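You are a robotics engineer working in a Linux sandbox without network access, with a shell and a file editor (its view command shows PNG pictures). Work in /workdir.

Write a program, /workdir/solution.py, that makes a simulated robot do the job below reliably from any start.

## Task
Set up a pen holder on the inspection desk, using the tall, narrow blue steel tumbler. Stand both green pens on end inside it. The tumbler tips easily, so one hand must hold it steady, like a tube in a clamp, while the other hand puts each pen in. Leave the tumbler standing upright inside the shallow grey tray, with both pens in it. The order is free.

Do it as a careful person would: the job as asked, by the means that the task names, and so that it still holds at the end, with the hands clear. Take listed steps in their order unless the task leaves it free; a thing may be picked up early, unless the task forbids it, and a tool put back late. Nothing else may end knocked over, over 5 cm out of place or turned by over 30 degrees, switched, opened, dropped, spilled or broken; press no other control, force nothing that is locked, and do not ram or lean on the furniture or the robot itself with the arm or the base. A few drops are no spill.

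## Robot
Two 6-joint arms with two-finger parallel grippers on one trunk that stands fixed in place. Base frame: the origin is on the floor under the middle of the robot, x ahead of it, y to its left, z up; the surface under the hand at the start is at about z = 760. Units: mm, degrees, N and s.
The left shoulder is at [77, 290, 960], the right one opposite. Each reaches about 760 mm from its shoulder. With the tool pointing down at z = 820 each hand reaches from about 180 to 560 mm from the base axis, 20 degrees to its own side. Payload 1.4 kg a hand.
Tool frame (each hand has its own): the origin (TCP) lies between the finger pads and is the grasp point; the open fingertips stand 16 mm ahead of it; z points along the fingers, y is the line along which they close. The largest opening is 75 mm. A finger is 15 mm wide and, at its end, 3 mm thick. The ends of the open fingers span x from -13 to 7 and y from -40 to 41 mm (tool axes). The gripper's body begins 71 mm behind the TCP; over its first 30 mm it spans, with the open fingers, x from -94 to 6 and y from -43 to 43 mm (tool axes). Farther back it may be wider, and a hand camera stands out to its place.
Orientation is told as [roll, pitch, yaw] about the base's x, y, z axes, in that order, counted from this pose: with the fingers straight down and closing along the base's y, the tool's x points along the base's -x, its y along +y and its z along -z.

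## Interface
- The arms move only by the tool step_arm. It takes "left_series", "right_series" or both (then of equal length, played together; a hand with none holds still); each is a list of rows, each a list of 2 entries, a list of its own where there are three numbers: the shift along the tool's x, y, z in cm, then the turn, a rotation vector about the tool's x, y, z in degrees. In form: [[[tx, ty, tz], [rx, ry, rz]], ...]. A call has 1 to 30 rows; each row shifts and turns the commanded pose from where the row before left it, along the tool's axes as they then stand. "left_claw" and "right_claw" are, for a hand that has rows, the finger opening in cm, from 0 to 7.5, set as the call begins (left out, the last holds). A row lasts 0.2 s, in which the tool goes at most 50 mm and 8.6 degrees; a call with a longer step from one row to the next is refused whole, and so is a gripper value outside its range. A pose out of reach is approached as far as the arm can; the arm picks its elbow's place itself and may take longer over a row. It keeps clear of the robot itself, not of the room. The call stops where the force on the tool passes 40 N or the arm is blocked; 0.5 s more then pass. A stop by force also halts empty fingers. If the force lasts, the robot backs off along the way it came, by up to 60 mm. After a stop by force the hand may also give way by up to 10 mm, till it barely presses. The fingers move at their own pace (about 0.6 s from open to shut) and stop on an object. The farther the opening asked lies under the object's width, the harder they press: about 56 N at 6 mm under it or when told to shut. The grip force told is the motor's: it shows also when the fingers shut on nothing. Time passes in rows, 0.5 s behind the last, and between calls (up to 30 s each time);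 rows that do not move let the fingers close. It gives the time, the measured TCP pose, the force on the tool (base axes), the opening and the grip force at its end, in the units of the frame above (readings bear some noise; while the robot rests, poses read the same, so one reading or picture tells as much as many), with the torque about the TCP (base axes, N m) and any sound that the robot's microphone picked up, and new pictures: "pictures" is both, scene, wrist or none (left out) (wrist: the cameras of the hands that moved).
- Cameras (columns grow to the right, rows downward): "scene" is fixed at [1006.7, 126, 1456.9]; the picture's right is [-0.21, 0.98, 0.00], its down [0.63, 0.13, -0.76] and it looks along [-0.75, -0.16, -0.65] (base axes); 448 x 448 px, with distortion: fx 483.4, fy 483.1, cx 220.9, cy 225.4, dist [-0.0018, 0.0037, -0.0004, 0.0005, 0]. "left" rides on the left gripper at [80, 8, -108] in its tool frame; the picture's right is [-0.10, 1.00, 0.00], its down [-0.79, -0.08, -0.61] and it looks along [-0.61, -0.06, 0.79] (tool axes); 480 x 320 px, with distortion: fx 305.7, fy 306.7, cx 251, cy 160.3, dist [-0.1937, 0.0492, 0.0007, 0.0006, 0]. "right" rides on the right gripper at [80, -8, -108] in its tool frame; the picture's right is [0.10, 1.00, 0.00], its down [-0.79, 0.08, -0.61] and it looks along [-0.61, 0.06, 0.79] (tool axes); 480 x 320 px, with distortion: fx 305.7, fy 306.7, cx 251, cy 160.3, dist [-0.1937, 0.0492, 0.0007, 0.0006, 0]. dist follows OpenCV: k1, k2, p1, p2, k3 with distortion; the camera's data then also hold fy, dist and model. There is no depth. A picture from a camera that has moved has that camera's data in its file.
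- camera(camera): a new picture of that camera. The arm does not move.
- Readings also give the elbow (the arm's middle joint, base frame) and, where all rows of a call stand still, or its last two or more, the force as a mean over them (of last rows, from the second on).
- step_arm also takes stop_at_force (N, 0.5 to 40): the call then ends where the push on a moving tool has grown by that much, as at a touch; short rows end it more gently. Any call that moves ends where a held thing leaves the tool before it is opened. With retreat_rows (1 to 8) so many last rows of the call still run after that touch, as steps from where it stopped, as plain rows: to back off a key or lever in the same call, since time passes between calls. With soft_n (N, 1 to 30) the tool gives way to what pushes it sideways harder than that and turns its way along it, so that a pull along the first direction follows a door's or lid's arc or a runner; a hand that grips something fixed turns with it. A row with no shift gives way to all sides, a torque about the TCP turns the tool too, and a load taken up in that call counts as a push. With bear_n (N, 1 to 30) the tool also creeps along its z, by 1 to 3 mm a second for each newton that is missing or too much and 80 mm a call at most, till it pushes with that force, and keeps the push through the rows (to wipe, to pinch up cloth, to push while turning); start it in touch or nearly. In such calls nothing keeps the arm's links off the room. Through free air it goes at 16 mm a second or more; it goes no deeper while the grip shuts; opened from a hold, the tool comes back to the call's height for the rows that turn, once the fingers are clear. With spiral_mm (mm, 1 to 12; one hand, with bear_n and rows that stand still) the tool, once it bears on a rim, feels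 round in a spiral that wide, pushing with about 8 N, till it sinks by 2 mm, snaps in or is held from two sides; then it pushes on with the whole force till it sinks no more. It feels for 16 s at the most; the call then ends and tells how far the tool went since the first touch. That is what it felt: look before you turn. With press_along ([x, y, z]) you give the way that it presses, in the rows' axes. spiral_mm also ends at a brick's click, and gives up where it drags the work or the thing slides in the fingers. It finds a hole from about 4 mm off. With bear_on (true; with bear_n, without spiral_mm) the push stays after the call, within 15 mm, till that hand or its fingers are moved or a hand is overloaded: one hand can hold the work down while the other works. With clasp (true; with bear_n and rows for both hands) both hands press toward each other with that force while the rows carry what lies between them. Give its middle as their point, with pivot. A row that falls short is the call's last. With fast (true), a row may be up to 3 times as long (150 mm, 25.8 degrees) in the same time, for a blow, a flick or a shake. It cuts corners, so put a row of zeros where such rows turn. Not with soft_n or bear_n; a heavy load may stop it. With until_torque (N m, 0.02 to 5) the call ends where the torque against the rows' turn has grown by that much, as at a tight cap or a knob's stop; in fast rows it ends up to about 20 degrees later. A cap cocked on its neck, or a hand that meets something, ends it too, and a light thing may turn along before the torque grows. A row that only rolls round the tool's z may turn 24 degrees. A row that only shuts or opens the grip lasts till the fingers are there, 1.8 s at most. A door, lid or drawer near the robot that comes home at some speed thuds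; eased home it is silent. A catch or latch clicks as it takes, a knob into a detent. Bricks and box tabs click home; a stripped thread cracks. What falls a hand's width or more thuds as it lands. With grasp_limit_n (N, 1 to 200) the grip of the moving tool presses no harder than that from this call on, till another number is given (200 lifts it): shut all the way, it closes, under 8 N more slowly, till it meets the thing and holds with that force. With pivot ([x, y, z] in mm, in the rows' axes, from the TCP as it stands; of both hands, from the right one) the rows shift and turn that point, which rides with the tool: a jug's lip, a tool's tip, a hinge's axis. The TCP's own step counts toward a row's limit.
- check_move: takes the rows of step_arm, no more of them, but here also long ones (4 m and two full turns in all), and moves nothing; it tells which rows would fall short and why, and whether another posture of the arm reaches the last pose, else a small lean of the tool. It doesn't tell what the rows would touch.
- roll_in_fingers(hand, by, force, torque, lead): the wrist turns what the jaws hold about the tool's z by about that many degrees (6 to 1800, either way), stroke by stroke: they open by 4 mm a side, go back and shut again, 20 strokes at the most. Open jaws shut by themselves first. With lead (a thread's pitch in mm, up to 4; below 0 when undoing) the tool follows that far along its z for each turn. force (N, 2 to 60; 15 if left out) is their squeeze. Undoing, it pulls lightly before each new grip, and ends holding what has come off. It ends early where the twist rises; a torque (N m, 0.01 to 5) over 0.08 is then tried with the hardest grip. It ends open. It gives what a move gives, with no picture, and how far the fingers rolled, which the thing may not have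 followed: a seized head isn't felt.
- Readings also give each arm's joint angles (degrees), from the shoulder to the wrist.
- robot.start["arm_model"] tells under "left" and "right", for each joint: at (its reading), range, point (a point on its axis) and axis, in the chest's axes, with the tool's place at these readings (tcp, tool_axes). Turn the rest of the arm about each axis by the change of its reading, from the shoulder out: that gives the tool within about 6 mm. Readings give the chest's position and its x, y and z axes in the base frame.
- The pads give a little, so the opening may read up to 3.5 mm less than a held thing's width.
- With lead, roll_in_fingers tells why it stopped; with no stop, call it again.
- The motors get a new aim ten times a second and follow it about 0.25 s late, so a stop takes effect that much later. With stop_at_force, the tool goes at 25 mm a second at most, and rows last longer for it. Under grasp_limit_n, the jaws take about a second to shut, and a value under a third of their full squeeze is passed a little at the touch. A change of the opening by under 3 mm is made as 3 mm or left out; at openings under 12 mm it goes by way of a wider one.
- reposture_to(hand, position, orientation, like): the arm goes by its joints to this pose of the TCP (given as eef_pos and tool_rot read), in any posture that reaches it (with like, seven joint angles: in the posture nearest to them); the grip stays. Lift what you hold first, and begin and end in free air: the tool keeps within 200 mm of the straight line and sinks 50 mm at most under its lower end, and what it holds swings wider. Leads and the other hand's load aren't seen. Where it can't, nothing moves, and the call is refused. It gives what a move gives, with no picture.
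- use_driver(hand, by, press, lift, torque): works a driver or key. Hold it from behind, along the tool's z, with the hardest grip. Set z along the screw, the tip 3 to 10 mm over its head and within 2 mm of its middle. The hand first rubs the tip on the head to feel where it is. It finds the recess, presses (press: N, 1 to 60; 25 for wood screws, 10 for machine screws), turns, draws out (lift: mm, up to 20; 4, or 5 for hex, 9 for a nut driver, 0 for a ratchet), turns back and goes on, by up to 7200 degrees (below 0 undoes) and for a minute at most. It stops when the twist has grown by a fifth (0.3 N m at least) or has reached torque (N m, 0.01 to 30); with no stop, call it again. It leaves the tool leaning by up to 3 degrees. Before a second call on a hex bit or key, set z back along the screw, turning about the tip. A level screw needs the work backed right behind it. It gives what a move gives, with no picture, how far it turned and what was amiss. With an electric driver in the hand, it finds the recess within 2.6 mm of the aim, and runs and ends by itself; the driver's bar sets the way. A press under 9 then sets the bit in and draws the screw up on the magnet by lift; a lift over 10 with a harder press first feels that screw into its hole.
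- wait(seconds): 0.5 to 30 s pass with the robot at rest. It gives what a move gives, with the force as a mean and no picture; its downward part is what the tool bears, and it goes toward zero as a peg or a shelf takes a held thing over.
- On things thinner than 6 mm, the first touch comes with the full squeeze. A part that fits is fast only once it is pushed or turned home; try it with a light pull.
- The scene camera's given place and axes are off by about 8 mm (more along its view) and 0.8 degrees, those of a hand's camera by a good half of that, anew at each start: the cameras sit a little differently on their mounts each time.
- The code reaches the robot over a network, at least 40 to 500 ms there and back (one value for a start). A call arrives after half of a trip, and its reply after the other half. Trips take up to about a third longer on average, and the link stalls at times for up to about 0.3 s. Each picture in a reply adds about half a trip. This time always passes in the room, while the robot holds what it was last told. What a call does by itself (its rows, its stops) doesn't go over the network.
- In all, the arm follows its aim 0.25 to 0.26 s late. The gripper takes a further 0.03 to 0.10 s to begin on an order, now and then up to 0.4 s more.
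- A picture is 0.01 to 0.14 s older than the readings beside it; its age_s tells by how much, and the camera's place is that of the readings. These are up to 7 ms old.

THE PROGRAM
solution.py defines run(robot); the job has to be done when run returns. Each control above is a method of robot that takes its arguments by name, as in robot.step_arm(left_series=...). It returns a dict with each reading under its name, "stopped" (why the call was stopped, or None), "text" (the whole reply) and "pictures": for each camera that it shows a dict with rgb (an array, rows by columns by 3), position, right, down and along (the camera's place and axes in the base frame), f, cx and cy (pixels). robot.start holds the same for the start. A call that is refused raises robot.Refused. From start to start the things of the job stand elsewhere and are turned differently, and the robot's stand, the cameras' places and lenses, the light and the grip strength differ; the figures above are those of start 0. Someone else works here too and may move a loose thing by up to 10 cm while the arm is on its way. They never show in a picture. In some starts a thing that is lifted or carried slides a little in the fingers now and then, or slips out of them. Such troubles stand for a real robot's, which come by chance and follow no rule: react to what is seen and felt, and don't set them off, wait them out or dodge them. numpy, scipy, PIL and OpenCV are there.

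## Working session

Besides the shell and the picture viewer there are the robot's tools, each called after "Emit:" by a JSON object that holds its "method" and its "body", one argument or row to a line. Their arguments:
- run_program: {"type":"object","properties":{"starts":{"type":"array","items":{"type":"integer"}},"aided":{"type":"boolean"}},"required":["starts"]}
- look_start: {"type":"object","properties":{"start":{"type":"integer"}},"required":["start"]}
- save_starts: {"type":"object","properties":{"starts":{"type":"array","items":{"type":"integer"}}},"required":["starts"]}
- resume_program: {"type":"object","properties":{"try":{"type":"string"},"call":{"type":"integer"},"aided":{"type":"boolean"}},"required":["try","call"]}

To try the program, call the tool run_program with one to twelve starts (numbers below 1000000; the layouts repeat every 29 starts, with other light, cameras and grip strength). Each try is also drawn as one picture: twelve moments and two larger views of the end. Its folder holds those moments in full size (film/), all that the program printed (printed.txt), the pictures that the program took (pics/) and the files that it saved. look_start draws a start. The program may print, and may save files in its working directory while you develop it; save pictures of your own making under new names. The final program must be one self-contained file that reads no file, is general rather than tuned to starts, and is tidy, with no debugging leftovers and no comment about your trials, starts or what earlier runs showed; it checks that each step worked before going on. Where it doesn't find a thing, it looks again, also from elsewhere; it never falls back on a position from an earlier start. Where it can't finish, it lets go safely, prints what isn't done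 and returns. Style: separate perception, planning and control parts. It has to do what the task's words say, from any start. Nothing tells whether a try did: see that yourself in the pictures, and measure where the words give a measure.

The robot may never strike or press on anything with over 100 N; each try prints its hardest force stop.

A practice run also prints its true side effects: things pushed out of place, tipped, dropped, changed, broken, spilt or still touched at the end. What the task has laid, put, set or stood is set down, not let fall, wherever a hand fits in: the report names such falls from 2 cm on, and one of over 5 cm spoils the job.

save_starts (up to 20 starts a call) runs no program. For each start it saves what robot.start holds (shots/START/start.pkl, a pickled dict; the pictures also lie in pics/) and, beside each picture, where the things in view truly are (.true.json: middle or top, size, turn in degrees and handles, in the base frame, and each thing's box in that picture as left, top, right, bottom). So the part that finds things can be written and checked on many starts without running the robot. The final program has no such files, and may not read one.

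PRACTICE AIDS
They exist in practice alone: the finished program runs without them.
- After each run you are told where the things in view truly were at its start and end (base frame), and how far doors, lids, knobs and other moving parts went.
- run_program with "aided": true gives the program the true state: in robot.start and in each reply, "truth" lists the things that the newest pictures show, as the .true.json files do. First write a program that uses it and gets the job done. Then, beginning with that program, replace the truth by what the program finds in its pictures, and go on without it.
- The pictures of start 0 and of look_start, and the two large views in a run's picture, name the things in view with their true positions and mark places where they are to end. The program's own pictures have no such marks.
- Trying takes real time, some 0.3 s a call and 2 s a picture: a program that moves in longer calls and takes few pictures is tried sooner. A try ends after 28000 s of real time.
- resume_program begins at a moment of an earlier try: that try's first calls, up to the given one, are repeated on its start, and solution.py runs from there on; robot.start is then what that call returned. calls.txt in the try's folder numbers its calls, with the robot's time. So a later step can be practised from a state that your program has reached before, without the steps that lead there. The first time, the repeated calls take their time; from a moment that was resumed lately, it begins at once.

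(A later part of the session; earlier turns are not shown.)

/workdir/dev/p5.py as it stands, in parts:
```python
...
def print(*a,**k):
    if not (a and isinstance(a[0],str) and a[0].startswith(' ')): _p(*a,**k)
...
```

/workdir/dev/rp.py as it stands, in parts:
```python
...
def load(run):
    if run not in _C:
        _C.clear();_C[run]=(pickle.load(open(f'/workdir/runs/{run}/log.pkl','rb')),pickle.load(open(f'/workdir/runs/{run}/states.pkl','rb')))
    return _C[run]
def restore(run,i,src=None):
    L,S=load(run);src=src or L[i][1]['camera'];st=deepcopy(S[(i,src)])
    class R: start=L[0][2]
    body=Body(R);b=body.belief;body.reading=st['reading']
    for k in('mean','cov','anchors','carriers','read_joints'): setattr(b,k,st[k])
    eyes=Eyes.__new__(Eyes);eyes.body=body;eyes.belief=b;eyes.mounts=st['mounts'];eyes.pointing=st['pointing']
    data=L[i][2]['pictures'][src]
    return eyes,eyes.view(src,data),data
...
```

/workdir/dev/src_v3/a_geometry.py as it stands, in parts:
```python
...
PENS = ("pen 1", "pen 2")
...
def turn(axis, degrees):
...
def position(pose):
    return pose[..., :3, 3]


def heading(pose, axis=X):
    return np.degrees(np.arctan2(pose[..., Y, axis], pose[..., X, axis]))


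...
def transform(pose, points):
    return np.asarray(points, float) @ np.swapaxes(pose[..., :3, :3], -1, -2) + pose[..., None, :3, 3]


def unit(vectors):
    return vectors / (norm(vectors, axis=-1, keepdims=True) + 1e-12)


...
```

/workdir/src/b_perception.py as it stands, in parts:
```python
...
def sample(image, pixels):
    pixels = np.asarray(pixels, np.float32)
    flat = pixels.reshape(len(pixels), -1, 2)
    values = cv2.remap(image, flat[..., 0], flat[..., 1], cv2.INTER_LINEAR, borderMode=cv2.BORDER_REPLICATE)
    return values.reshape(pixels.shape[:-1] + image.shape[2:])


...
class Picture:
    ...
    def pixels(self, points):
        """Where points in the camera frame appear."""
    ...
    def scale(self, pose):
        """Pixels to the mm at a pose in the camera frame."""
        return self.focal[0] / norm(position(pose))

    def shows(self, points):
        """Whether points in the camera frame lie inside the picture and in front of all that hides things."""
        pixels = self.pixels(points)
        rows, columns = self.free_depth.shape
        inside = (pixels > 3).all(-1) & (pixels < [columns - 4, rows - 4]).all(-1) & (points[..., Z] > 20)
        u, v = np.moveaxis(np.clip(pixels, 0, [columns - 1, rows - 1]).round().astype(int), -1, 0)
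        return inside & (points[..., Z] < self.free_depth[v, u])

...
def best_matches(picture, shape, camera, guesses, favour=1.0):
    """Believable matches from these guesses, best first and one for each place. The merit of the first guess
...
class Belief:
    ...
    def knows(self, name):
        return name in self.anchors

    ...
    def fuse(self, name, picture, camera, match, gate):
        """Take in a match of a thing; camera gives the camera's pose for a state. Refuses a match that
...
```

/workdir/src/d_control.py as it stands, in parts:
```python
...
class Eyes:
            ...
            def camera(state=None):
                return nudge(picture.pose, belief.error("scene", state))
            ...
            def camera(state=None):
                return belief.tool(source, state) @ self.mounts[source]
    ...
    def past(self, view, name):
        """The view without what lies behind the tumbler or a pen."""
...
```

```bash
cd /workdir && cat src/b_perception.py
```

```text
# ======================================================================================
# Perception
# ======================================================================================

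def sample(image, pixels):
    pixels = np.asarray(pixels, np.float32)
    flat = pixels.reshape(len(pixels), -1, 2)
    values = cv2.remap(image, flat[..., 0], flat[..., 1], cv2.INTER_LINEAR, borderMode=cv2.BORDER_REPLICATE)
    return values.reshape(pixels.shape[:-1] + image.shape[2:])


def estimate(misfit, mean, cov, start=None, scale=1.0, worth=1.0, rounds=4):
    """Robust least squares on misfit (in pixels) under a Gaussian prior; gives the new mean and covariance."""
    x = mean.copy() if start is None else start.copy()
    identity = np.eye(len(x))
    for _ in range(rounds):
        errors = misfit(x)
        slope = np.stack([misfit(x + 0.01 * step) - errors for step in identity], -1) / 0.01
        weighted = slope.T * worth / (scale ** 2 + errors ** 2)
        gain = cov @ inv(identity + weighted @ slope @ cov)
        x = mean + gain @ weighted @ (slope @ (x - mean) - errors)
    return x, (gain + gain.T) / 2


class Picture:
    """One camera picture with its lens, its colour features and a map of what the robot hides in it."""

    def __init__(self, data):
        self.focal = np.array([data["f"], data.get("fy", data["f"])])
        self.centre = np.array([data["cx"], data["cy"]])
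        self.distortion = np.array(data.get("dist", np.zeros(4)))[:4]
        self.pose = shift(*data["position"])
        axes = np.array([data["right"], data["down"], data["along"]]).T
        self.pose[:3, :3] = Rotation.from_matrix(axes).as_matrix()
        smooth = cv2.GaussianBlur(data["rgb"].astype(np.float32), (0, 0), 0.7)
        red, green, blue = np.moveaxis(smooth, -1, 0)
        self.colour = np.sqrt(smooth + 8)
        self.blue = (blue - red) / (blue + red + 20)
        self.green = (green - np.maximum(red, blue)) / (green + 20)
        self.bright = np.log(smooth.mean(-1) + 15)
        self.free_depth = np.full(red.shape, 1e4, np.float32)

    def pixels(self, points):
        """Where points in the camera frame appear."""
        flat = np.clip(points[..., :2] / np.maximum(points[..., 2:], 1), -1.5, 1.5)
        x, y = flat[..., 0], flat[..., 1]
        k1, k2, p1, p2 = self.distortion
        r2 = x * x + y * y
        radial = 1 + k1 * r2 + k2 * r2 * r2
        return np.stack([x * radial + 2 * p1 * x * y + p2 * (r2 + 2 * x * x),
                         y * radial + 2 * p2 * x * y + p1 * (r2 + 2 * y * y)], -1) * self.focal + self.centre

    def scale(self, pose):
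        """Pixels to the mm at a pose in the camera frame."""
        return self.focal[0] / norm(position(pose))

    def shows(self, points):
        """Whether points in the camera frame lie inside the picture and in front of all that hides things."""
        pixels = self.pixels(points)
        rows, columns = self.free_depth.shape
        inside = (pixels > 3).all(-1) & (pixels < [columns - 4, rows - 4]).all(-1) & (points[..., Z] > 20)
        u, v = np.moveaxis(np.clip(pixels, 0, [columns - 1, rows - 1]).round().astype(int), -1, 0)
        return inside & (points[..., Z] < self.free_depth[v, u])

    def values(self, feature, pose, points):
        """A feature at those points of a frame that the picture shows."""
        points = transform(pose, points)
        return sample(feature, self.pixels(points)[:, None])[self.shows(points), 0]

    def hide(self, points, depth):
        """Mark the convex hull of points in the camera frame as blocked from this depth on."""
        mask = np.zeros(self.free_depth.shape, np.uint8)
        cv2.fillConvexPoly(mask, cv2.convexHull(self.pixels(points).round().astype(np.int32)), 1)
        mask = cv2.dilate(mask, np.ones((7, 7), np.uint8)) > 0
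        self.free_depth[mask] = np.minimum(self.free_depth[mask], depth)

    def hide_spheres(self, centres, radii):
        """Mark spheres in the camera frame as blocked, with a margin for the corners of what they stand for."""
        depth = np.full_like(self.free_depth, np.inf)
        for k in np.argsort(-centres[:, Z]):
            if centres[k, Z] > 40:
                pixel = tuple(self.pixels(centres[k]).round().astype(int).tolist())
                size = int(max(1.35 * radii[k], 8) * self.focal[0] / centres[k, Z])
                cv2.circle(depth, pixel, size, float(centres[k, Z]), -1)
        self.free_depth = np.minimum(self.free_depth, depth)

    def hide_own_hand(self, tool_in_camera, opening):
        for side in (-1, 1):
            sections = [[[x, side * (opening / 2 + y), z] for x in (FINGER_EDGE, slope) for y in (0, thickness)]
                        for z, thickness, slope in FINGER]
            for near, far in zip(sections, sections[1:]):
                self.hide(transform(tool_in_camera, near + far), 0)
        body = [[FINGER_EDGE, y, z] for y in np.linspace(-62, 62, 5) for z in (-62, -100)]
        self.hide(transform(tool_in_camera, body), 0)


class PlanView:
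    """A picture's feature as seen from straight above on a level plane over the desk."""

    def __init__(self, picture, camera, feature, height, cell):
        self.cell = cell
        self.x, self.y = np.arange(150, 780, cell), np.arange(-620, 620, cell)
        points = np.stack(np.broadcast_arrays(self.x[:, None], self.y, height), -1)
        points = transform(inv(camera), points)
        self.seen = picture.shows(points)
        self.values = sample(feature, picture.pixels(points))


def peaks(score, count, apart):
    """Indices of the highest separate maxima of a map."""
    score = score.copy()
    for _ in range(count):
        i, j = np.unravel_index(np.argmax(score), score.shape)
        yield i, j
        score[max(i - apart, 0):i + apart + 1, max(j - apart, 0):j + apart + 1] = -np.inf


class Match(namedtuple("Match", "shape pose share points play pixels normals")):
    """A shape laid over a picture: its pose in the camera frame, the share of its visible outline that met an
    edge there, those points of the outline with the play in each, and the edges."""

    @property
    def count(self):
        return len(self.points)

    def misfit(self, picture, pose, swell):
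        """Pixels from each edge to the outline. Glints and blur make a shape seem to swell or shrink along its
        three axes; swell tells by how many times its play."""
        points = transform(pose, self.points)
        offsets = np.sum((picture.pixels(points) - self.pixels) * self.normals, -1)
        return offsets + self.play @ swell * picture.focal[0] / norm(points, axis=-1)

    def keeping(self, mask):
        return Match(self.shape, self.pose, self.share * mask.mean(), *[values[mask] for values in self[3:]])


def find_edges(picture, feature, points, outward, reach):
    """Search along the outline's normals for the steepest drop of a feature."""
    pixels = picture.pixels(points)
    normals = unit(picture.pixels(points + outward) - pixels)
    steps = np.arange(-reach - 3, reach + 3.1, 0.5)
    lines = pixels[:, None] + normals[:, None] * steps[:, None]
    values = sample(feature, lines)
    drop = (values[:, :-12] + values[:, 3:-9] - values[:, 9:-3] - values[:, 12:]) / 2
    best = np.argmax(drop * (1 - 0.3 * abs(steps[6:-6]) / reach), 1)
    rows = np.arange(len(best))
    colours = sample(picture.colour, lines)
    window = best[:, None] + np.arange(1, 10)
    sharpness = norm(colours[:, 2:] - colours[:, :-2], axis=-1)[rows[:, None], window]
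    weights = sharpness ** 4 * np.hanning(11)[1:-1] + 1e-9
    offsets = (weights * steps[window + 1]).sum(1) / weights.sum(1)
    return pixels + normals * offsets[:, None], normals, drop[rows, best]


def fit_shape(picture, shape, guess):
    """Pull a shape's outline onto the picture's edges, from a guess of its pose in the camera frame."""
    middle = shift(z=shape.MIDDLE)
    size = picture.scale(guess @ middle)
    cov, change = np.diag(np.repeat([20.0, 4.0, 1.0], 3) ** 2), np.zeros(9)

    def placed(x):
        return nudge(guess @ middle, x[:6]) @ inv(middle)

    def misfit(x):
        return match.misfit(picture, placed(x), x[6:])

    for reach in np.geomspace(np.clip(shape.REACH * size, 4, 35), 3, 5):
        pose = placed(change)
        points, outward = shape.outline(position(inv(pose)))
        seen = picture.shows(transform(pose, points))
        if seen.sum() < 8:
            return None
        points, outward = points[seen], outward[seen]
        pixels, normals, drop = find_edges(picture, shape.feature(picture), transform(pose, points),
                                           outward @ pose[:3, :3].T, reach)
        match = Match(shape, pose, 1.0, points, outward ** 2 * shape.PLAY, pixels, normals)
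        match = match.keeping(drop > shape.CONTRAST)
        if match.count < 8:
            return None
        change, _ = estimate(misfit, np.zeros(9), cov, change, scale=max(reach / 4, 0.8), rounds=3)
    return match._replace(pose=placed(change)).keeping(abs(misfit(change)) < 1.2 + min(shape.PLAY) * size)


class Tumbler:
    """Frame: middle of the foot, z along the axis."""

    PROFILE = np.array([[0, 29.5], [2, 31.7], [7, 32.8], [80, 33.3], [150, 33.9], [163, 28.9], [180, 29]])
    HEIGHT, RADIUS, MOUTH, FLOOR = 180.0, 34.0, 24.0, 8.0
    AXIS = np.outer(np.linspace(10, 170, 17), [0, 0, 1])
    MIDDLE, REACH, CONTRAST, PLAY = 110.0, 16.0, 0.06, (0.4, 0.4, 0.4)
    REST, SPREAD = 0.0, (60, 60, 0.5, 0.1, 0.1, 0.1)
    CREEP, SLIP = (1.5, 1, 1.5, 0.7, 0.7, 0.7), (25, 10, 25, 4, 10, 5)
    SLIDES = np.array([shift(z=120 - drop) @ turn(Y, pivot) @ shift(z=-120)
                       for drop, pivot in zip(*grid([0, 20, 40, 55], [0, -10, 10]))])

    @staticmethod
    def feature(picture):
        return picture.blue

    @classmethod
    def outline(cls, eye):
        """Points of the silhouette as seen from eye, and their outward normals."""
        distance, bearing = np.hypot(eye[X], eye[Y]) + 1e-6, np.arctan2(eye[Y], eye[X])
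        heights, radii = cls.PROFILE.T
        z = np.arange(3.5, cls.HEIGHT, 5)
        r = np.interp(z, heights, radii)
        taper = np.interp(z + 0.5, heights, radii) - np.interp(z - 0.5, heights, radii)
        cosine = (r + taper * (eye[Z] - z)) / distance
        z, r, taper, cosine = (np.tile(v[abs(cosine) < 1], 2) for v in (z, r, taper, cosine))
        angle = bearing + np.arccos(cosine) * np.repeat([-1, 1], len(z) // 2)
        ring, around = grid(np.arange(len(heights)), bearing + np.linspace(0, 2 * np.pi, 40, endpoint=False))
        points = np.r_[np.c_[r * np.cos(angle), r * np.sin(angle), z],
                       np.c_[radii[ring] * np.cos(around), radii[ring] * np.sin(around), heights[ring]]]
        tangents = np.r_[np.c_[taper * np.cos(angle), taper * np.sin(angle), np.ones(len(z))],
                         np.c_[-np.sin(around), np.cos(around), 0 * around]]
        sight = unit(points - eye)
        along = np.geomspace(1, 200, 20)
        x, y, z = np.moveaxis(points[:, None] + sight[:, None] * np.r_[-along, along][:, None], -1, 0)
        inside = np.minimum(np.interp(z, heights, radii) - np.hypot(x, y), np.minimum(z, cls.HEIGHT - z))
        normals = unit(np.cross(sight, tangents))
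        core = np.clip(points, [0, 0, 25], [0, 0, cls.HEIGHT - 25])
        normals *= np.sign(np.sum(normals * (points - core), -1, keepdims=True))
        grazing = inside.max(1) < 0.1
        return points[grazing], normals[grazing]

    @classmethod
    def guesses(cls, picture, camera):
        """Places on the desk where a standing tumbler would cover blue and have none beside it."""
        xs, ys = np.arange(200, 720, 8.0), np.arange(-450, 520, 8.0)
        feet = np.stack(np.broadcast_arrays(xs[:, None], ys, DESK), -1)
        across = unit(np.cross(feet - position(camera), [0, 0, 1]))
        score = 0
        for height in np.linspace(10, cls.HEIGHT - 10, 7):
            points = feet[:, :, None] + across[:, :, None] * np.array([-47, -20, 0, 20, 47])[:, None] + [0, 0, height]
            points = transform(inv(camera), points)
            blue, seen = sample(picture.blue, picture.pixels(points)), picture.shows(points)
            step = blue[..., 1:4].min(-1) - (blue[..., 0] + blue[..., 4]) / 2
            score = score + np.where(seen[..., 2], np.clip(step, -0.1, 0.3), 0)
        return [shift(xs[i], ys[j], DESK) for i, j in peaks(score, 3, 4) if score[i, j] > 0.4]

    @classmethod
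    def merit(cls, picture, match):
        """Positive where the match is believable; higher is better."""
        if match.count <= 25:
            return -1
        inside = match.pixels - match.normals * np.array([6, 14])[:, None, None] * picture.scale(match.pose)
        return (match.share - 0.62) * match.count if np.median(sample(picture.blue, inside)) > 0.22 else -1

    @staticmethod
    def is_whole(match):
        return match.share > 0.72 and match.count > 40

    @classmethod
    def is_gone(cls, picture, pose):
        blue = picture.values(picture.blue, pose, cls.AXIS)
        return len(blue) > 3 and np.percentile(blue, 70) < 0.2


class Pen:
    """Frame: middle of the green barrel, x from the button towards the writing tip."""

    BUTTON, BARREL, GRIP, TIP, BALANCE = -50.5, 40.5, (44.0, 72.0), 91.5, 20.0
    RADIUS = 5.0
    AXIS = np.outer(np.linspace(BUTTON + 5, TIP - 5, 8), [1, 0, 0])
    MIDDLE, REACH, CONTRAST, PLAY = 0.0, 7.0, 0.04, (2.0, 0.7, 0.7)
    REST, SPREAD = RADIUS, (60, 60, 0.5, 0.1, 0.1, 30)
    CREEP, SLIP = (3, 0.3, 3, 0.5, 4, 0.5), (12, 1, 12, 1, 14, 1)
    SLIDES = np.array([shift(along - 35) @ turn(Y, pivot) @ shift(35)
                       for along, pivot in zip(*grid([0, -10, 10], [0, -9, 9, -18, 18, -27, 27]))])

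    @staticmethod
    def feature(picture):
        return picture.green

    @classmethod
    def outline(cls, eye):
        """Points round the green barrel as seen from eye, and their outward normals."""
        across = unit(np.cross([1, 0, 0], eye))
        along, side = grid(np.linspace(5 - cls.BARREL, cls.BARREL - 5, 14), [-1, 1])
        flanks = np.outer(along, [1, 0, 0]) + np.outer(side * 4.7, across)
        end, offset = grid([-1, 1], [-1.5, -0.5, 0.5, 1.5])
        ends = np.outer(end * cls.BARREL, [1, 0, 0]) + np.outer(offset, across) + 3 * unit(eye * [0, 1, 1])
        return np.r_[flanks, ends], np.r_[np.outer(side, across), np.outer(end, [1, 0, 0])]

    @classmethod
    def guesses(cls, picture, camera):
        """Poses that lay the barrel on a thin green streak; from either end of it where it is short."""
        plan = PlanView(picture, camera, picture.green, DESK + cls.RADIUS, 1.5)
        ridge = cv2.morphologyEx(cv2.blur(plan.values, (3, 3)), cv2.MORPH_TOPHAT, np.ones((19, 19), np.uint8))
        mask = ((ridge > 0.075) & (plan.values > 0.05) & plan.seen).astype(np.uint8)
        count, labels = cv2.connectedComponents(cv2.dilate(mask, np.ones((7, 7), np.uint8)))
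        found = []
        for label in range(1, count):
            i, j = np.nonzero((labels == label) & (mask > 0))
            if len(i) < 35:
                continue
            points = np.c_[plan.x[i], plan.y[j]]
            centre = points.mean(0)
            (width, length), axes = np.linalg.eigh(np.cov(points.T))
            low, high = np.percentile((points - centre) @ axes[:, 1], [0.5, 99.5])
            if not 25 < high - low < 2 * cls.BARREL + 30 or width > min(70, length / 3):
                continue
            streak = shift(*centre, DESK + cls.RADIUS) @ turn(Z, np.degrees(np.arctan2(axes[Y, 1], axes[X, 1])))
            whole = high - low > 2 * cls.BARREL - 8
            middles = [(low + high) / 2] if whole else [low + cls.BARREL, high - cls.BARREL]
            found += [streak @ shift(middle) for middle in middles]
        return found

    @classmethod
    def merit(cls, picture, match):
        """Positive where the match is believable; higher is better."""
        green = cls.greenness(picture, match.pose, np.linspace(-36, 36, 16))
        if match.count < 12 or len(green) < 4 or np.percentile(green, 70) < 0.08:
            return -1
        beyond = cls.greenness(picture, match.pose, [-58, -54, -50, 50, 54, 58])
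        pale = np.mean(green < 0.25 * np.percentile(green, 70))
        return match.share - 0.7 - 0.06 * np.sum(beyond > 0.6 * np.median(green)) - 0.4 * pale

    @classmethod
    def greenness(cls, picture, pose, stations):
        """The strongest green across the pen at those stations along it that the picture shows."""
        across = unit(np.cross([1, 0, 0], position(inv(pose))))
        points = transform(pose, np.outer(stations, [1, 0, 0])[:, None] + np.outer([-3, -1, 1, 3], across))
        return sample(picture.green, picture.pixels(points)).max(1)[picture.shows(points).all(1)]

    @staticmethod
    def is_whole(match):
        return match.count > 20

    @classmethod
    def is_gone(cls, picture, pose):
        green = [cls.greenness(picture, pose @ shift(y=y), np.linspace(-36, 36, 16)) for y in (-8, 0, 8)]
        return len(green[1]) > 8 and all(np.mean(values > 0.06) < 0.3 for values in green if len(values))

    @classmethod
    def pointing(cls, picture, pose):
        """Evidence that the dark grip lies on the barrel's +x side, negative for the other side."""
        across = unit(np.cross([1, 0, 0], position(inv(pose))))
        evidence, beside = 0, cls.RADIUS + 0.5 + 4 / picture.scale(pose)
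        for way in (-1, 1):
            axis = np.outer(way * np.linspace(cls.GRIP[0] + 10, cls.GRIP[1], 10), [1, 0, 0])
            points = transform(pose, axis[:, None] + np.outer([-beside, -3.5, -1.2, 1.2, 3.5, beside], across))
            values = sample(picture.bright, picture.pixels(points))
            dark = np.clip(values[:, ::5].min(1) - values[:, 1:5].min(1), 0, 0.3)
            evidence += way * np.where(picture.shows(points)[:, 1:5].all(1), dark - 0.1, 0).mean()
        return evidence * picture.scale(pose)


class Tray:
    """Frame: middle of the underside, x along the long side."""

    OUTER, INNER = np.array([100.0, 75.0]), np.array([82.5, 57.5])
    HEIGHT, FLOOR = 40.0, 8.0
    MIDDLE, REACH, CONTRAST, PLAY = 40.0, 7.0, 0.05, (0.4, 0.4, 0.4)
    REST, SPREAD = 0.0, (60, 60, 0.5, 0.1, 0.1, 30)

    @staticmethod
    def feature(picture):
        return picture.bright

    @classmethod
    def rectangle(cls, half):
        along, side = grid(np.linspace(-0.9, 0.9, 16), [-1, 1])
        points = np.r_[np.c_[along, side], np.c_[side, along]] * half
        outward = np.r_[np.c_[0 * side, side, 0 * side], np.c_[side, 0 * side, 0 * side]]
        return np.c_[points, np.full(len(points), cls.HEIGHT)], outward

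    @classmethod
    def outline(cls, eye):
        """The rim's inner edge, where the bright rim gives way to the shaded inside."""
        points, outward = cls.rectangle(cls.INNER)
        return points, -outward

    @classmethod
    def guesses(cls, picture, camera):
        """Poses at which all four sides of the rim are brighter than the inside next to them."""
        plan = PlanView(picture, camera, picture.bright, DESK + cls.HEIGHT, 3.0)
        slopes = np.gradient(cv2.GaussianBlur(plan.values, (0, 0), 1.0))
        strength = np.hypot(*slopes) + 0.03
        slopes = [np.where(plan.seen, slope / strength, 0).astype(np.float32) for slope in slopes]
        points, outward = cls.rectangle(cls.INNER)
        yaws, pad, scores = np.arange(0, 180, 4.0), 36, []
        rows, columns = plan.seen.shape
        for yaw in yaws:
            rotation = turn(Z, yaw)[:2, :2]
            cells = (points[:, :2] @ rotation.T / plan.cell).round().astype(int) + pad
            sides = []
            for normal in np.unique(outward, axis=0):
                (nx, ny), (tx, ty) = rotation @ normal[:2], rotation @ normal[1::-1]
                rise = np.pad(nx * slopes[0] + ny * slopes[1] - abs(tx * slopes[0] + ty * slopes[1]) / 2, pad)
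                sides.append(np.mean([rise[i:i + rows, j:j + columns]
                                      for i, j in cells[(outward == normal).all(1)]], 0))
            scores.append(np.sum(sides, 0) - np.max(sides, 0) / 2)
        score, best = np.max(scores, 0), np.argmax(scores, 0)
        return [shift(plan.x[i], plan.y[j], DESK) @ turn(Z, yaws[best[i, j]])
                for i, j in peaks(score, 3, 4) if score[i, j] > 0.5]

    @classmethod
    def merit(cls, picture, match):
        """Positive where the match is believable; higher is better."""
        if match.count < 30:
            return -1
        rim = cls.rectangle((cls.INNER + cls.OUTER) / 2)[0]
        inside = np.r_[cls.rectangle(0.3 * cls.INNER)[0], cls.rectangle(0.7 * cls.INNER)[0]]
        colours = []
        for points in (transform(match.pose, rim), transform(match.pose, inside)):
            seen = picture.shows(points)
            if seen.sum() < 20:
                return -1
            colours.append(2 * np.log(sample(picture.colour, picture.pixels(points[seen])[:, None])[:, 0]))
        paint = np.median(colours[0], 0)
        offsets = [colour - paint for colour in colours]
        even = np.mean((np.ptp(offsets[0], axis=1) < 0.08) & (abs(offsets[0].mean(1)) < 0.35))
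        same = np.mean((np.ptp(offsets[1], axis=1) < 0.1) & (abs(offsets[1].mean(1) + 0.3) < 0.6))
        return (min(match.share, even, same) - 0.6) * match.count if np.ptp(paint) < 0.3 else -1

    @classmethod
    def is_whole(cls, match):
        sides = [np.sum(match.points[:, axis] == way * cls.INNER[axis]) for axis in (X, Y) for way in (-1, 1)]
        return match.share > 0.72 and sorted(sides)[1] > 6 and min(sides) > 2

    @staticmethod
    def is_gone(picture, pose):
        """Plain grey tells too little; the tray is only ever replaced by a sighting elsewhere."""
        return False


SHAPES = {"tumbler": Tumbler, "tray": Tray, **dict.fromkeys(PENS, Pen)}


def best_matches(picture, shape, camera, guesses, favour=1.0):
    """Believable matches from these guesses, best first and one for each place. The merit of the first guess
    counts favour times."""
    matches = [fit_shape(picture, shape, inv(camera) @ guess) for guess in guesses]
    rated = [(shape.merit(picture, match) * (1 if k else favour), match)
             for k, match in enumerate(matches) if match is not None]
    kept = []
    for merit, match in sorted(rated, key=lambda pair: -pair[0]):
        if merit > 0 and not any(overlap(picture, match, other) for other in kept):
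            kept.append(match)
    return kept


def overlap(picture, match, other):
    gaps = norm(match.pixels[:, None] - other.pixels, axis=-1).min(1)
    return np.mean(gaps < 2 + 5 * picture.scale(match.pose)) > 0.4


def finger_outline(opening):
    """Points on the fingers' edges in the tool frame, with normals and tangents."""
    z = np.arange(13, -42, -2.5)
    thickness, slope = (np.interp(-z, -FINGER[:, 0], FINGER[:, k]) for k in (1, 2))
    inner = opening / 2 - 0.1 + 1.9 * (15 - z) / 45
    points, normals, tangents = [], [], []
    for side in (-1, 1):
        outer_edge = np.c_[np.full(len(z), FINGER_EDGE), side * (opening / 2 + thickness), z]
        inner_edge = np.c_[slope, side * inner, z][z > -31]
        for edge, normal in ((outer_edge, side), (inner_edge, -side)):
            points += list(edge)
            normals += [[0, normal, 0]] * len(edge)
            tangents += list(np.gradient(edge, axis=0))
        points += [[FINGER_EDGE, side * (opening / 2 + 1.5), FINGER[0, 0]]] * 5
        normals += [[0.7, 0, 0.7]] * 5
        tangents += [[0, 1, 0]] * 5
    return np.array(points), np.array(normals), np.array(tangents)


def calibrate_mount(picture, mount, opening):
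    """Where a hand's camera really sits in the tool frame, from the fingers in its picture, and the share
    of their outline that was found."""
    points, outward, tangents = finger_outline(opening)

    def project(pose, offsets=0):
        return picture.pixels(transform(inv(pose), points + offsets))

    def edges(pose):
        pixels = project(pose)
        normals = unit(project(pose, 0.1 * tangents) - pixels)[:, ::-1] * [1, -1]
        return pixels, normals * np.sign(np.sum(normals * (project(pose, outward) - pixels), -1, keepdims=True))

    trials = np.stack(grid(*[np.arange(-18, 18.1, 1.2)] * 3), -1)
    trials = trials[norm(trials, axis=1) < 20]
    slopes = np.dstack(np.gradient(cv2.GaussianBlur(picture.colour.sum(-1), (0, 0), 1.2))[::-1])
    rise = np.sum(sample(slopes, project(mount, -trials[:, None])) * edges(mount)[1], -1)
    change = np.r_[trials[np.argmax(np.sqrt(np.clip(np.maximum(rise, -0.6 * rise), 0, 1)).sum(1))], 0, 0, 0]
    steps = np.arange(-6, 6.1, 0.5)
    between = (steps[3:] + steps[:-3]) / 2
    for reach in (3, 2, 1.5):
        pixels, normals = edges(nudge(mount, change))
        colours = sample(picture.colour, pixels[:, None] + normals[:, None] * steps[:, None])
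        jump = colours[:, 3:] - colours[:, :-3]
        weights = (norm(jump, axis=-1) * np.where(jump.sum(-1) > 0, 1, 0.6)) ** 4 * np.exp(-(between / reach) ** 4)
        offsets = weights @ between / (weights.sum(1) + 1e-9)
        sharp = weights.max(1) > 0.3 ** 4

        def misfit(x):
            return (np.sum((project(nudge(mount, x)) - pixels) * normals, -1) - offsets)[sharp]

        change, _ = estimate(misfit, np.zeros(6), np.diag([64, 64, 64, 0.03, 0.03, 0.03]), change, scale=0.8)
    return nudge(mount, change), np.sum(abs(misfit(change)) < 0.8) / len(points)


class Belief:
    """One Gaussian over the poses of the things, the scene camera's error and the arms' joint errors.
    A thing that a hand carries is placed in that hand's tool frame."""

    NAMES = HANDS + ("scene", "tumbler", "tray") + PENS

    def __init__(self, arms):
        self.arms = arms
        self.blocks = {name: slice(6 * k, 6 * k + 6) for k, name in enumerate(self.NAMES)}
        self.mean, self.cov = np.zeros(6 * len(self.NAMES)), np.zeros((6 * len(self.NAMES),) * 2)
        self.read_joints, self.anchors, self.carriers = {}, {}, {}
        self.loosen("scene", (7, 7, 8, 0.7, 0.7, 0.7))
        for hand in HANDS:
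            self.loosen_joints(hand, 5, 2.8)

    def loosen(self, name, spread):
        self.cov[self.blocks[name], self.blocks[name]] += np.diag(spread) ** 2

    def loosen_joints(self, hand, mm, degrees):
        """Allow for further joint errors that put the tool off by this much in an ordinary posture."""
        factor = inv(self.arms[hand].jacobian(np.array([0, 15, 95, 60, 90, 0.0]))) * np.repeat([mm, degrees], 3)
        self.cov[self.blocks[hand], self.blocks[hand]] += factor @ factor.T

    def error(self, name, state=None):
        return (self.mean if state is None else state)[self.blocks[name]]

    def joints(self, hand, state=None):
        return self.read_joints[hand] + self.error(hand, state)

    def tool(self, hand, state=None):
        return self.arms[hand].tool(self.joints(hand, state))

    def knows(self, name):
        return name in self.anchors

    def pose(self, name, state=None):
        if not self.knows(name):
            return None
        pose = nudge(self.anchors[name], self.error(name, state))
        return self.tool(self.carriers[name], state) @ pose if name in self.carriers else pose

    def grip(self, name):
        """Pose of a carried thing in the tool frame."""
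        return nudge(self.anchors[name], self.error(name))

    def doubt(self, name, camera):
        """How many mm a thing may well lie to the side of where a camera is believed to see it."""
        def place(state):
            return position(inv(camera(state)) @ self.pose(name, state))

        here = place(self.mean)
        slope = np.cross([place(self.mean + step) - here for step in np.eye(len(self.mean))], unit(here))
        return np.sqrt(np.trace(slope.T @ self.cov @ slope))

    def put(self, name, pose, spread, carrier=None):
        """Start afresh on a thing, unrelated to all that was known."""
        self.forget(name)
        if carrier is not None:
            self.carriers[name], pose = carrier, inv(self.tool(carrier)) @ pose
        self.anchors[name] = pose
        block = self.blocks[name]
        self.mean[block] = self.cov[block] = self.cov[:, block] = 0
        self.loosen(name, spread)

    def forget(self, name):
        self.anchors.pop(name, None)
        self.carriers.pop(name, None)

    def fuse(self, name, picture, camera, match, gate):
        """Take in a match of a thing; camera gives the camera's pose for a state. Refuses a match that
        surprises by more than gate."""
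        noise = 0.8 + 0.4 * picture.scale(match.pose @ shift(z=match.shape.MIDDLE))

        def misfit(state):
            return match.misfit(picture, inv(camera(state)) @ self.pose(name, state), state[-3:]) / noise

        worth = min(1, 14 / match.count)
        prior, spread = np.r_[self.mean, 0, 0, 0], block_diag(self.cov, np.eye(3))
        rough, _ = estimate(misfit, prior, spread, scale=30, worth=900 * worth, rounds=2)
        mean, cov = estimate(misfit, prior, spread, rough, worth=worth, rounds=2)
        step = mean - prior
        surprise = step @ np.linalg.solve(spread + 1e-6 * np.eye(len(step)), step) + worth * np.sum(misfit(mean) ** 2)
        print(f"      fuse {name} share {match.share:.2f}/{match.count} surprise {surprise:.0f}", "REFUSED" * int(surprise > gate))  #dbg
        if surprise > gate:
            return False
        self.mean, self.cov = mean[:-3], cov[:-3, :-3]
        return True

    def adopt(self, name, pose, picture, camera, match):
        """Begin anew on a thing at this pose, provided that a match bears it out."""
        before = dict(self.anchors), self.mean.copy(), self.cov.copy()
        self.put(name, pose, match.shape.SPREAD)
        print("      adopt", name, position(pose))  #dbg
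        if self.fuse(name, picture, camera, match, 30):
            return True
        self.anchors, self.mean, self.cov = before
        return False
```

```bash
cd /workdir && cat dev/rp.py | head -60; ls runs/014_start26/pics | head -100 | tr '\n' ' '
```

```text
# replay: rp.py RUN cols scale call... ; draws believed (red) and matched (yellow) outlines
exec(open('/workdir/dev/lib.py').read())
from copy import deepcopy
_C={}
def load(run):
    if run not in _C:
        _C.clear();_C[run]=(pickle.load(open(f'/workdir/runs/{run}/log.pkl','rb')),pickle.load(open(f'/workdir/runs/{run}/states.pkl','rb')))
    return _C[run]
def restore(run,i,src=None):
    L,S=load(run);src=src or L[i][1]['camera'];st=deepcopy(S[(i,src)])
    class R: start=L[0][2]
    body=Body(R);b=body.belief;body.reading=st['reading']
    for k in('mean','cov','anchors','carriers','read_joints'): setattr(b,k,st[k])
    eyes=Eyes.__new__(Eyes);eyes.body=body;eyes.belief=b;eyes.mounts=st['mounts'];eyes.pointing=st['pointing']
    data=L[i][2]['pictures'][src]
    return eyes,eyes.view(src,data),data
SH={'tumbler':Tumbler,'tray':Tray,'pen 1':Pen,'pen 2':Pen}
def draw(run,i,sc=1,names=None,src=None):
    eyes,v,data=restore(run,i,src);b=eyes.belief
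    im=cv2.resize((255*(data['rgb'][...,::-1]/255.)**0.7).astype(np.uint8),None,fx=sc,fy=sc,interpolation=cv2.INTER_CUBIC)
    pt=lambda u:tuple(((u+.5)*sc-.5).round().astype(int).tolist());pic=v.picture;r=1
    for n in list(b.anchors):
        if names and not any(k in n for k in names): continue
        sh=SH[n];P=inv(v.camera())@b.pose(n);pts=transform(P,sh.outline(position(inv(P)))[0])
        for u,s in zip(pic.pixels(pts),pic.shows(pts)): cv2.circle(im,pt(u),r if s else 0,(0,0,255),-1)
        m=fit_shape(pic,sh,P)
        if m is not None:
            print(i,n,'share %.2f/%d merit %.2f'%(m.share,m.count,sh.merit(pic,m)),difference(v.camera()@m.pose,b.pose(n)))
            for u in m.pixels: cv2.circle(im,pt(u),r,(0,255,255),-1)
    return im
if __name__=='__main__':
    run=sys.argv[1];sc=float(sys.argv[3]);ids=[int(a) for a in sys.argv[4:] if a.isdigit()];names=[a for a in sys.argv[4:] if not a.isdigit()]
    mont([draw(run,i,sc,names) for i in ids],'/workdir/pics/m1.png',int(sys.argv[2]),1.0,ids)
000_left.json 000_left.png 000_right.json 000_right.png 000_scene.json 000_scene.png 004_left.json 004_left.png 006_left.json 006_left.png 012_left.json 012_left.png 018_left.json 018_left.png 022_left.json 022_left.png 026_scene.json 026_scene.png 030_right.json 030_right.png 033_scene.json 033_scene.png 034_scene.json 034_scene.png 037_right.json 037_right.png 041_right.json 041_right.png 046_right.json 046_right.png 060_scene.json 060_scene.png 065_right.json 065_right.png 067_right.json 067_right.png 073_right.json 073_right.png 081_right.json 081_right.png 082_scene.json 082_scene.png 087_right.json 087_right.png 088_scene.json 088_scene.png 090_right.json 090_right.png 091_scene.json 091_scene.png 095_right.json 095_right.png 100_right.json 100_right.png 106_right.json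 106_right.png 107_scene.json 107_scene.png 110_right.json 110_right.png 114_right.json 114_right.png 118_right.json 118_right.png 124_scene.json 124_scene.png 125_scene.json 125_scene.png 128_right.json 128_right.png 131_right.json 131_right.png 137_right.json 137_right.png 140_scene.json 140_scene.png 141_scene.json 141_scene.png 144_right.json 144_right.png 147_scene.json 147_scene.png 148_scene.json 148_scene.png 151_right.json 151_right.png 154_scene.json 154_scene.png 155_scene.json 155_scene.png 158_right.json 158_right.png 161_scene.json 161_scene.png 162_scene.json 162_scene.png 165_right.json 165_right.png 168_scene.json 168_scene.png 
```

```bash
cd /workdir && export OMP_NUM_THREADS=1 OPENBLAS_NUM_THREADS=1 && python3 dev/rp.py 014_start26 3 1.2 92 95 99 111 116 123 pen
```

```text
92 pen 2 share 1.00/16 merit 0.30 [-0.  -2.2  0.4  0.4 -0.9  0.5]
95 pen 2 share 0.94/29 merit 0.24 [ 0.7 -2.2  3.1 -0.9 -0.5  0.1]
99 pen 2 share 0.89/32 merit 0.14 [  7.2 -25.2  14.8  -1.6  -0.7   0.4]
111 pen 2 share 0.93/27 merit 0.23 [  1.5 -10.2   5.4  -1.6  -0.1   0. ]
116 pen 2 share 0.92/33 merit 0.17 [ 2.1 -8.9  7.5 -0.3  1.6  0.1]
123 pen 2 share 1.00/14 merit 0.30 [ 0.4 -0.5 -2.7  0.2 -0.2  0. ]
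```

View /workdir/pics/m1.png

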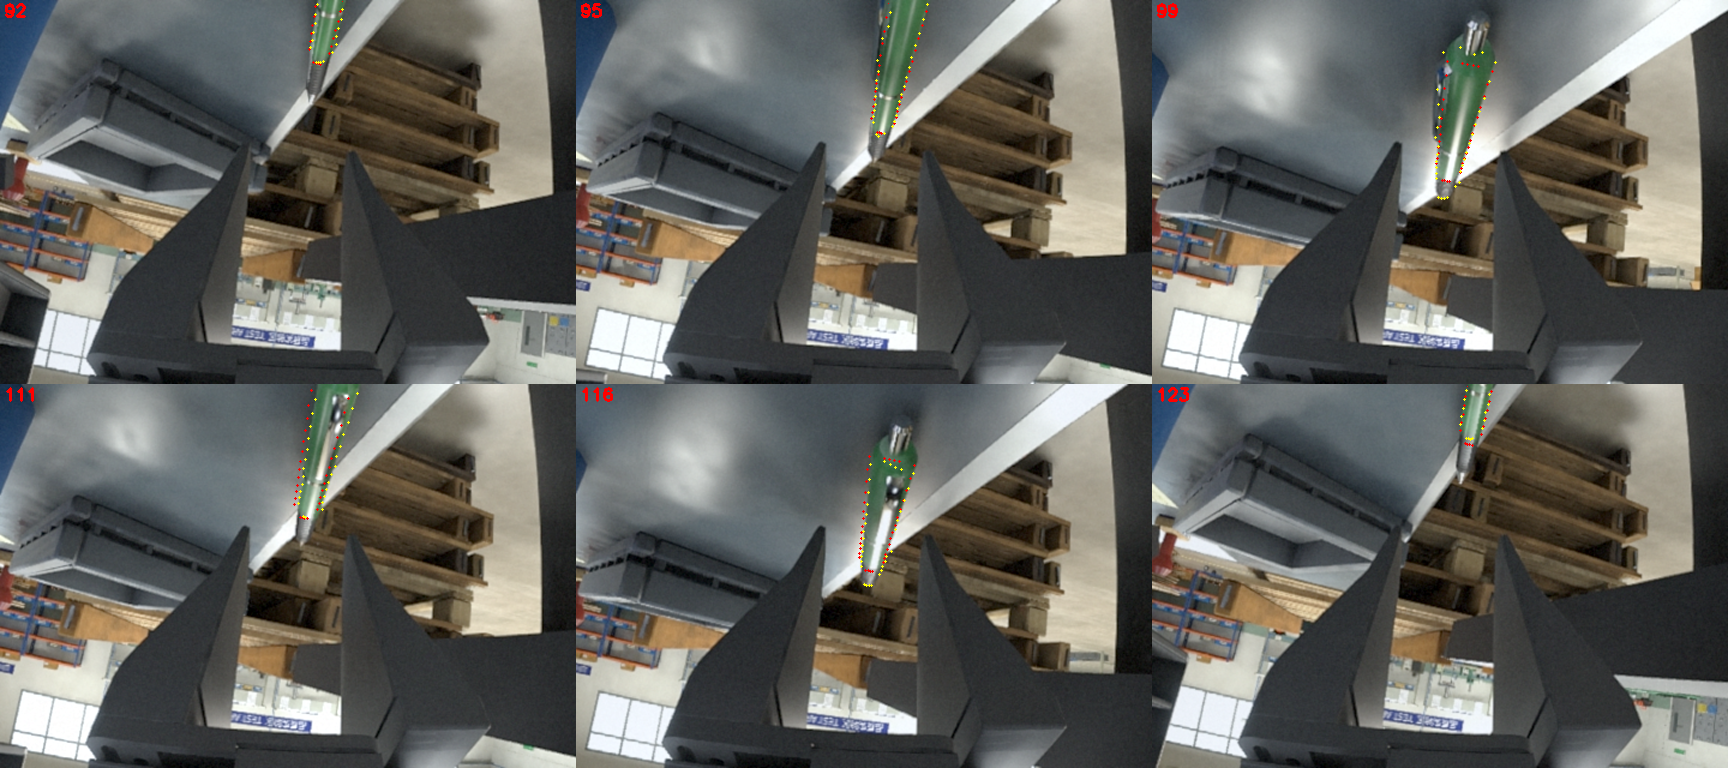

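```bash
cd /workdir && cat dev/lib.py | head -40 && cat dev/harness.py | head -80
```

```text
import sys,time,json,pickle,glob,os
sys.path.append('/workdir');from mont import mont
for f in sorted(glob.glob('/workdir/src/[a-e]_*.py')): exec(compile(open(f).read(),f,'exec'))
np.set_printoptions(precision=1,suppress=True,linewidth=220)
def toolpose(r,h):
    T=shift(*r[h+'_eef_pos']);T[:3,:3]=Rotation.from_euler('xyz',r[h+'_tool_rot'],degrees=True).as_matrix()@np.diag([-1,1,-1]);return T
def truth(s):
    t={}
    for c in ['scene','left','right']:
        for th in json.load(open(f'/workdir/shots/{s}/pics/000_{c}.true.json'))['things']:
            if 'centre' in th: t[(th['name'],tuple(th['centre']))]=th
    return list(t.values())
def overlay(rgb,pic,items,sc=1):
    im=cv2.resize((255*(rgb[...,::-1]/255.)**0.8).astype(np.uint8),None,fx=sc,fy=sc,interpolation=cv2.INTER_CUBIC)
    pt=lambda u:tuple(((u+.5)*sc-.5).round().astype(int).tolist())
    for shape,m in items:
        P,_=shape.outline(position(inv(m.pose)))
        for u in pic.pixels(transform(m.pose,P)): cv2.circle(im,pt(u),0 if sc<1.5 else 1,(0,0,255),-1)
        for u in pic.pixels(transform(m.pose,m.points)): cv2.circle(im,pt(u),0 if sc<1.5 else 1,(0,255,255),-1)
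        if shape is Pen: cv2.circle(im,pt(pic.pixels(transform(m.pose,[[71,0,0]]))[0]),3,(255,0,255),1)
    return im
import pickle, time as _time, builtins as _b, traceback as _tb
np.set_printoptions(precision=1,suppress=True,linewidth=220,legacy='1.25')
_trace=open('trace.txt','w',buffering=1)
def print(*a,**k):
    _b.print(*a,**k,file=_trace)
    if a and isinstance(a[0],str) and not a[0].startswith(' '): _b.print(f'[{_rec.n()}]',*a,**k)
class Recorder:
    def __init__(s,robot): s.r=robot;s.start=robot.start;s.Refused=robot.Refused;s.log=[('start',{},robot.start)];s.states={}
    def n(s): return len(s.log)-1
    def __getattr__(s,name):
        def call(**kw):
            r=getattr(s.r,name)(**kw);s.log.append((name,kw,r))
            if name=='step_arm':
                h='left' if 'left_series' in kw else 'right'
                ex={k:v for k,v in r.items() if not k.startswith(('left_','right_','chest','text','pictures','truth','stopped in')) and 'joints allow' not in k and k!='t' and v is not None}
                print(f"    #{s.n()} {h[0]} n{len(kw[h+'_series'])}",{k:v for k,v in kw.items() if 'series' not in k and k!='press_along'} or '','t',r['t'],r[h+'_eef_pos'],'F',r.get(h+'_mean force',r[h+'_wrist_force']),'w',r[h+'_grip_width'],r[h+'_finger_force'],ex or '')
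            else:
                tr=[(t['name'][-5:],*[round(v) for v in t['centre']],round(t['yaw']),t['tilt']) for t in r.get('truth',[]) if t['name'] in('pen','steel tumbler','sample tray') and 'centre' in t]
                print(f"    #{s.n()} {name}",*kw.values(),*tr)
            return r
        return call
_view=Eyes.view
def _v(self,source,data=None):
    import copy
    v=_view(self,source,data);b=self.belief
    _rec.states[(_rec.n(),source)]=copy.deepcopy(dict(mean=b.mean,cov=b.cov,anchors=b.anchors,carriers=b.carriers,read_joints=b.read_joints,mounts=self.mounts,pointing=self.pointing,reading={k:x for k,x in self.body.reading.items() if k not in('pictures','truth')}))
    return v
Eyes.view=_v
_run=run
def run(robot):
    global _rec
    _rec=Recorder(robot)
    try: _run(_rec)
    finally:
        pickle.dump(_rec.log,open('log.pkl','wb'));pickle.dump(_rec.states,open('states.pkl','wb'));print('cpu',round(_time.process_time()))
```

```bash
cd /workdir && export OMP_NUM_THREADS=1 OPENBLAS_NUM_THREADS=1 && cat > dev/pt1.py <<'EOF'
# collect samples for pointing evidence
import sys
sys.argv=['x']
src=open('/workdir/dev/rp.py').read().split("if __name__")[0]
exec(src)
import builtins
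_p=builtins.print
out=[]
for d in sorted(glob.glob('/workdir/runs/01[2-4]_*')):
    run=os.path.basename(d)
    try: L,S=load(run)
    except Exception as e: _p(run,e);continue
    for (i,src_) in sorted(S):
        if src_ not in L[i][2].get('pictures',{}): continue
        builtins.print=lambda *a,**k:None
        eyes,v,data=restore(run,i,src_);b=eyes.belief
        v=eyes.past(v,'tumbler')
        tr=[t for t in L[i][2].get('truth',[]) if t['name']=='pen' and 'centre' in t and t['centre'][2]<770]
        for n in PENS:
            if not b.knows(n) or n in b.carriers: continue
            P=b.pose(n)
            near=[t for t in tr if norm(np.array(t['centre'])-position(P))<40]
            if not near: continue
            ms=best_matches(v.picture,Pen,v.camera(),[P])
            if not ms: continue
            if not eyes.fuse(v,n,ms[0]): continue
            P=b.pose(n)
            if np.cos(np.radians(heading(P)-near[0]['yaw']))<0: P=P@turn(Z,180)
            pose=inv(v.camera())@P;pic=v.picture;cls=Pen
            across = unit(np.cross([1, 0, 0], position(inv(pose))))
            beside = cls.RADIUS + 0.5 + 4 / pic.scale(pose);rec=[]
            for way in (-1, 1):
                axis = np.outer(way * np.linspace(cls.GRIP[0] + 10, cls.GRIP[1], 10), [1, 0, 0])
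                points = transform(pose, axis[:, None] + np.outer([-beside, -3.5, -1.2, 1.2, 3.5, beside], across))
                rec.append((sample(pic.bright, pic.pixels(points)),pic.shows(points),unit(transform(inv(pose),np.zeros((1,3)))-axis)[:,0]))
            out.append((run,i,src_,n,pic.scale(pose),rec))
        builtins.print=_p
    _p(run,len(out))
pickle.dump(out,open('/workdir/dev/pt.pkl','wb'))
EOF
time python3 dev/pt1.py
```

```text
012_start1 23
012_start10 57
012_start13 92
012_start3 114
013_start16 133
013_start20 163
013_start22 187
013_start26 244
013_start28 269
013_start4 292
014_start10 311
014_start26 363
014_start5 392
014_start6 425
real	0m28.322s
user	0m27.586s
sys	0m0.526s
```

```bash
cd /workdir && cat > dev/pt2.py <<'EOF'
import pickle,numpy as np
np.set_printoptions(precision=2,suppress=True,linewidth=200)
D=pickle.load(open('/workdir/dev/pt.pkl','rb'))
def old(sc,rec):
    e=0
    for way,(v,s,c) in zip((-1,1),rec):
        dark=np.clip(v[:,::5].min(1)-v[:,1:5].min(1),0,.3)
        e+=way*np.where(s[:,1:5].all(1),dark-.1,0).mean()
    return e*sc
def new(sc,rec,fs=1,bare=0.25):
    e=0
    for way,(v,s,c) in zip((-1,1),rec):
        dark=np.clip(v[:,::5].min(1)-v[:,1:5].min(1),0,.3)
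        plain=np.ptp(v,axis=1)<bare
        e+=way*np.where(s[:,1:5].all(1),(dark-.1*plain)*(1-c**2)**(fs/2),0).mean()
    return e*sc
for name,f in [('old',old),('new0',lambda a,b:new(a,b,0,9)),('fs1',lambda a,b:new(a,b,1,9)),('fs2',lambda a,b:new(a,b,2,9)),('b.25',lambda a,b:new(a,b,0,.25)),('fs1 b.25',lambda a,b:new(a,b,1,.25)),('fs1 b.15',lambda a,b:new(a,b,1,.15)),('fs2 b.2',lambda a,b:new(a,b,2,.2))]:
    for cam in('scene','wrist'):
        E=[(f(d[4],d[5]),d[:4]) for d in D if (d[2]=='scene')==(cam=='scene')]
        e=np.array([x[0] for x in E])
        print(name,cam,len(e),np.percentile(e,[0,1,5,25,50,75,100]),(e<0).sum(),[(x[1][0][1:3]+x[1][0][9:],x[1][1],round(float(x[0]),2)) for x in E if x[0]<-0.02][:12])
EOF
python3 dev/pt2.py
```

```text
old scene 145 [0.03 0.04 0.04 0.07 0.09 0.12 0.18] 0 []
old wrist 280 [-0.37 -0.26 -0.08  0.12  0.18  0.23  0.61] 19 [('1213', 122, -0.04), ('1316', 49, -0.28), ('1316', 112, -0.17), ('1320', 125, -0.34), ('1322', 86, -0.04), ('1326', 22, -0.37), ('134', 56, -0.12), ('1410', 84, -0.08), ('1426', 95, -0.25), ('1426', 108, -0.18), ('1426', 111, -0.26), ('1426', 116, -0.15)]
new0 scene 145 [0.03 0.04 0.04 0.07 0.09 0.12 0.18] 0 []
new0 wrist 280 [-0.37 -0.26 -0.08  0.12  0.18  0.23  0.61] 19 [('1213', 122, -0.04), ('1316', 49, -0.28), ('1316', 112, -0.17), ('1320', 125, -0.34), ('1322', 86, -0.04), ('1326', 22, -0.37), ('134', 56, -0.12), ('1410', 84, -0.08), ('1426', 95, -0.25), ('1426', 108, -0.18), ('1426', 111, -0.26), ('1426', 116, -0.15)]
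fs1 scene 145 [0.02 0.03 0.04 0.06 0.08 0.11 0.18] 0 []
fs1 wrist 280 [-0.36 -0.19 -0.08  0.09  0.16  0.21  0.5 ] 19 [('1213', 122, -0.04), ('1316', 49, -0.27), ('1316', 112, -0.17), ('1320', 125, -0.33), ('1322', 86, -0.03), ('1326', 22, -0.36), ('134', 56, -0.12), ('1410', 84, -0.08), ('1426', 95, -0.09), ('1426', 108, -0.1), ('1426', 111, -0.09), ('1426', 116, -0.09)]
fs2 scene 145 [0.01 0.02 0.03 0.05 0.07 0.1  0.18] 0 []
fs2 wrist 280 [-0.35 -0.18 -0.04  0.07  0.14  0.19  0.45] 19 [('1213', 122, -0.04), ('1316', 49, -0.26), ('1316', 112, -0.16), ('1320', 125, -0.32), ('1322', 86, -0.02), ('1326', 22, -0.35), ('134', 56, -0.12), ('1410', 84, -0.08), ('1426', 95, -0.04), ('1426', 108, -0.05), ('1426', 111, -0.03), ('1426', 116, -0.06)]
b.25 scene 145 [-0.    0.01  0.04  0.11  0.14  0.17  0.24] 1 []
b.25 wrist 280 [-0.57 -0.29  0.    0.11  0.2   0.34  0.9 ] 12 [('1213', 63, -0.09), ('1213', 122, -0.04), ('1316', 49, -0.38), ('1316', 112, -0.21), ('1320', 125, -0.53), ('1326', 20, -0.02), ('1326', 22, -0.57), ('134', 56, -0.16), ('134', 97, -0.11), ('1410', 84, -0.27), ('145', 34, -0.11), ('145', 37, -0.11)]
fs1 b.25 scene 145 [-0.    0.01  0.04  0.1   0.12  0.15  0.24] 1 []
fs1 b.25 wrist 280 [-0.55 -0.29  0.    0.09  0.18  0.29  0.7 ] 13 [('1213', 63, -0.09), ('1213', 122, -0.04), ('1316', 49, -0.37), ('1316', 112, -0.2), ('1320', 125, -0.52), ('1326', 20, -0.02), ('1326', 22, -0.55), ('134', 56, -0.16), ('134', 97, -0.1), ('1410', 84, -0.26), ('1426', 116, -0.08), ('145', 34, -0.11)]
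fs1 b.15 scene 145 [-0.    0.    0.04  0.1   0.12  0.15  0.23] 1 []
fs1 b.15 wrist 280 [-0.55 -0.36 -0.06  0.04  0.14  0.29  0.7 ] 30 [('1213', 63, -0.09), ('1213', 122, -0.11), ('1316', 49, -0.44), ('1316', 112, -0.34), ('1320', 125, -0.52), ('1322', 47, -0.04), ('1326', 20, -0.05), ('1326', 22, -0.55), ('1326', 25, -0.05), ('1326', 252, -0.11), ('1326', 309, -0.03), ('1326', 330, -0.09)]
fs2 b.2 scene 145 [-0.    0.01  0.04  0.09  0.1   0.15  0.24] 1 []
fs2 b.2 wrist 280 [-0.53 -0.3  -0.02  0.04  0.14  0.24  0.62] 18 [('1213', 63, -0.09), ('1213', 122, -0.06), ('1316', 49, -0.43), ('1316', 112, -0.27), ('1320', 125, -0.5), ('1326', 20, -0.02), ('1326', 22, -0.53), ('1326', 25, -0.04), ('1326', 330, -0.03), ('134', 56, -0.23), ('134', 97, -0.1), ('1410', 84, -0.26)]
```

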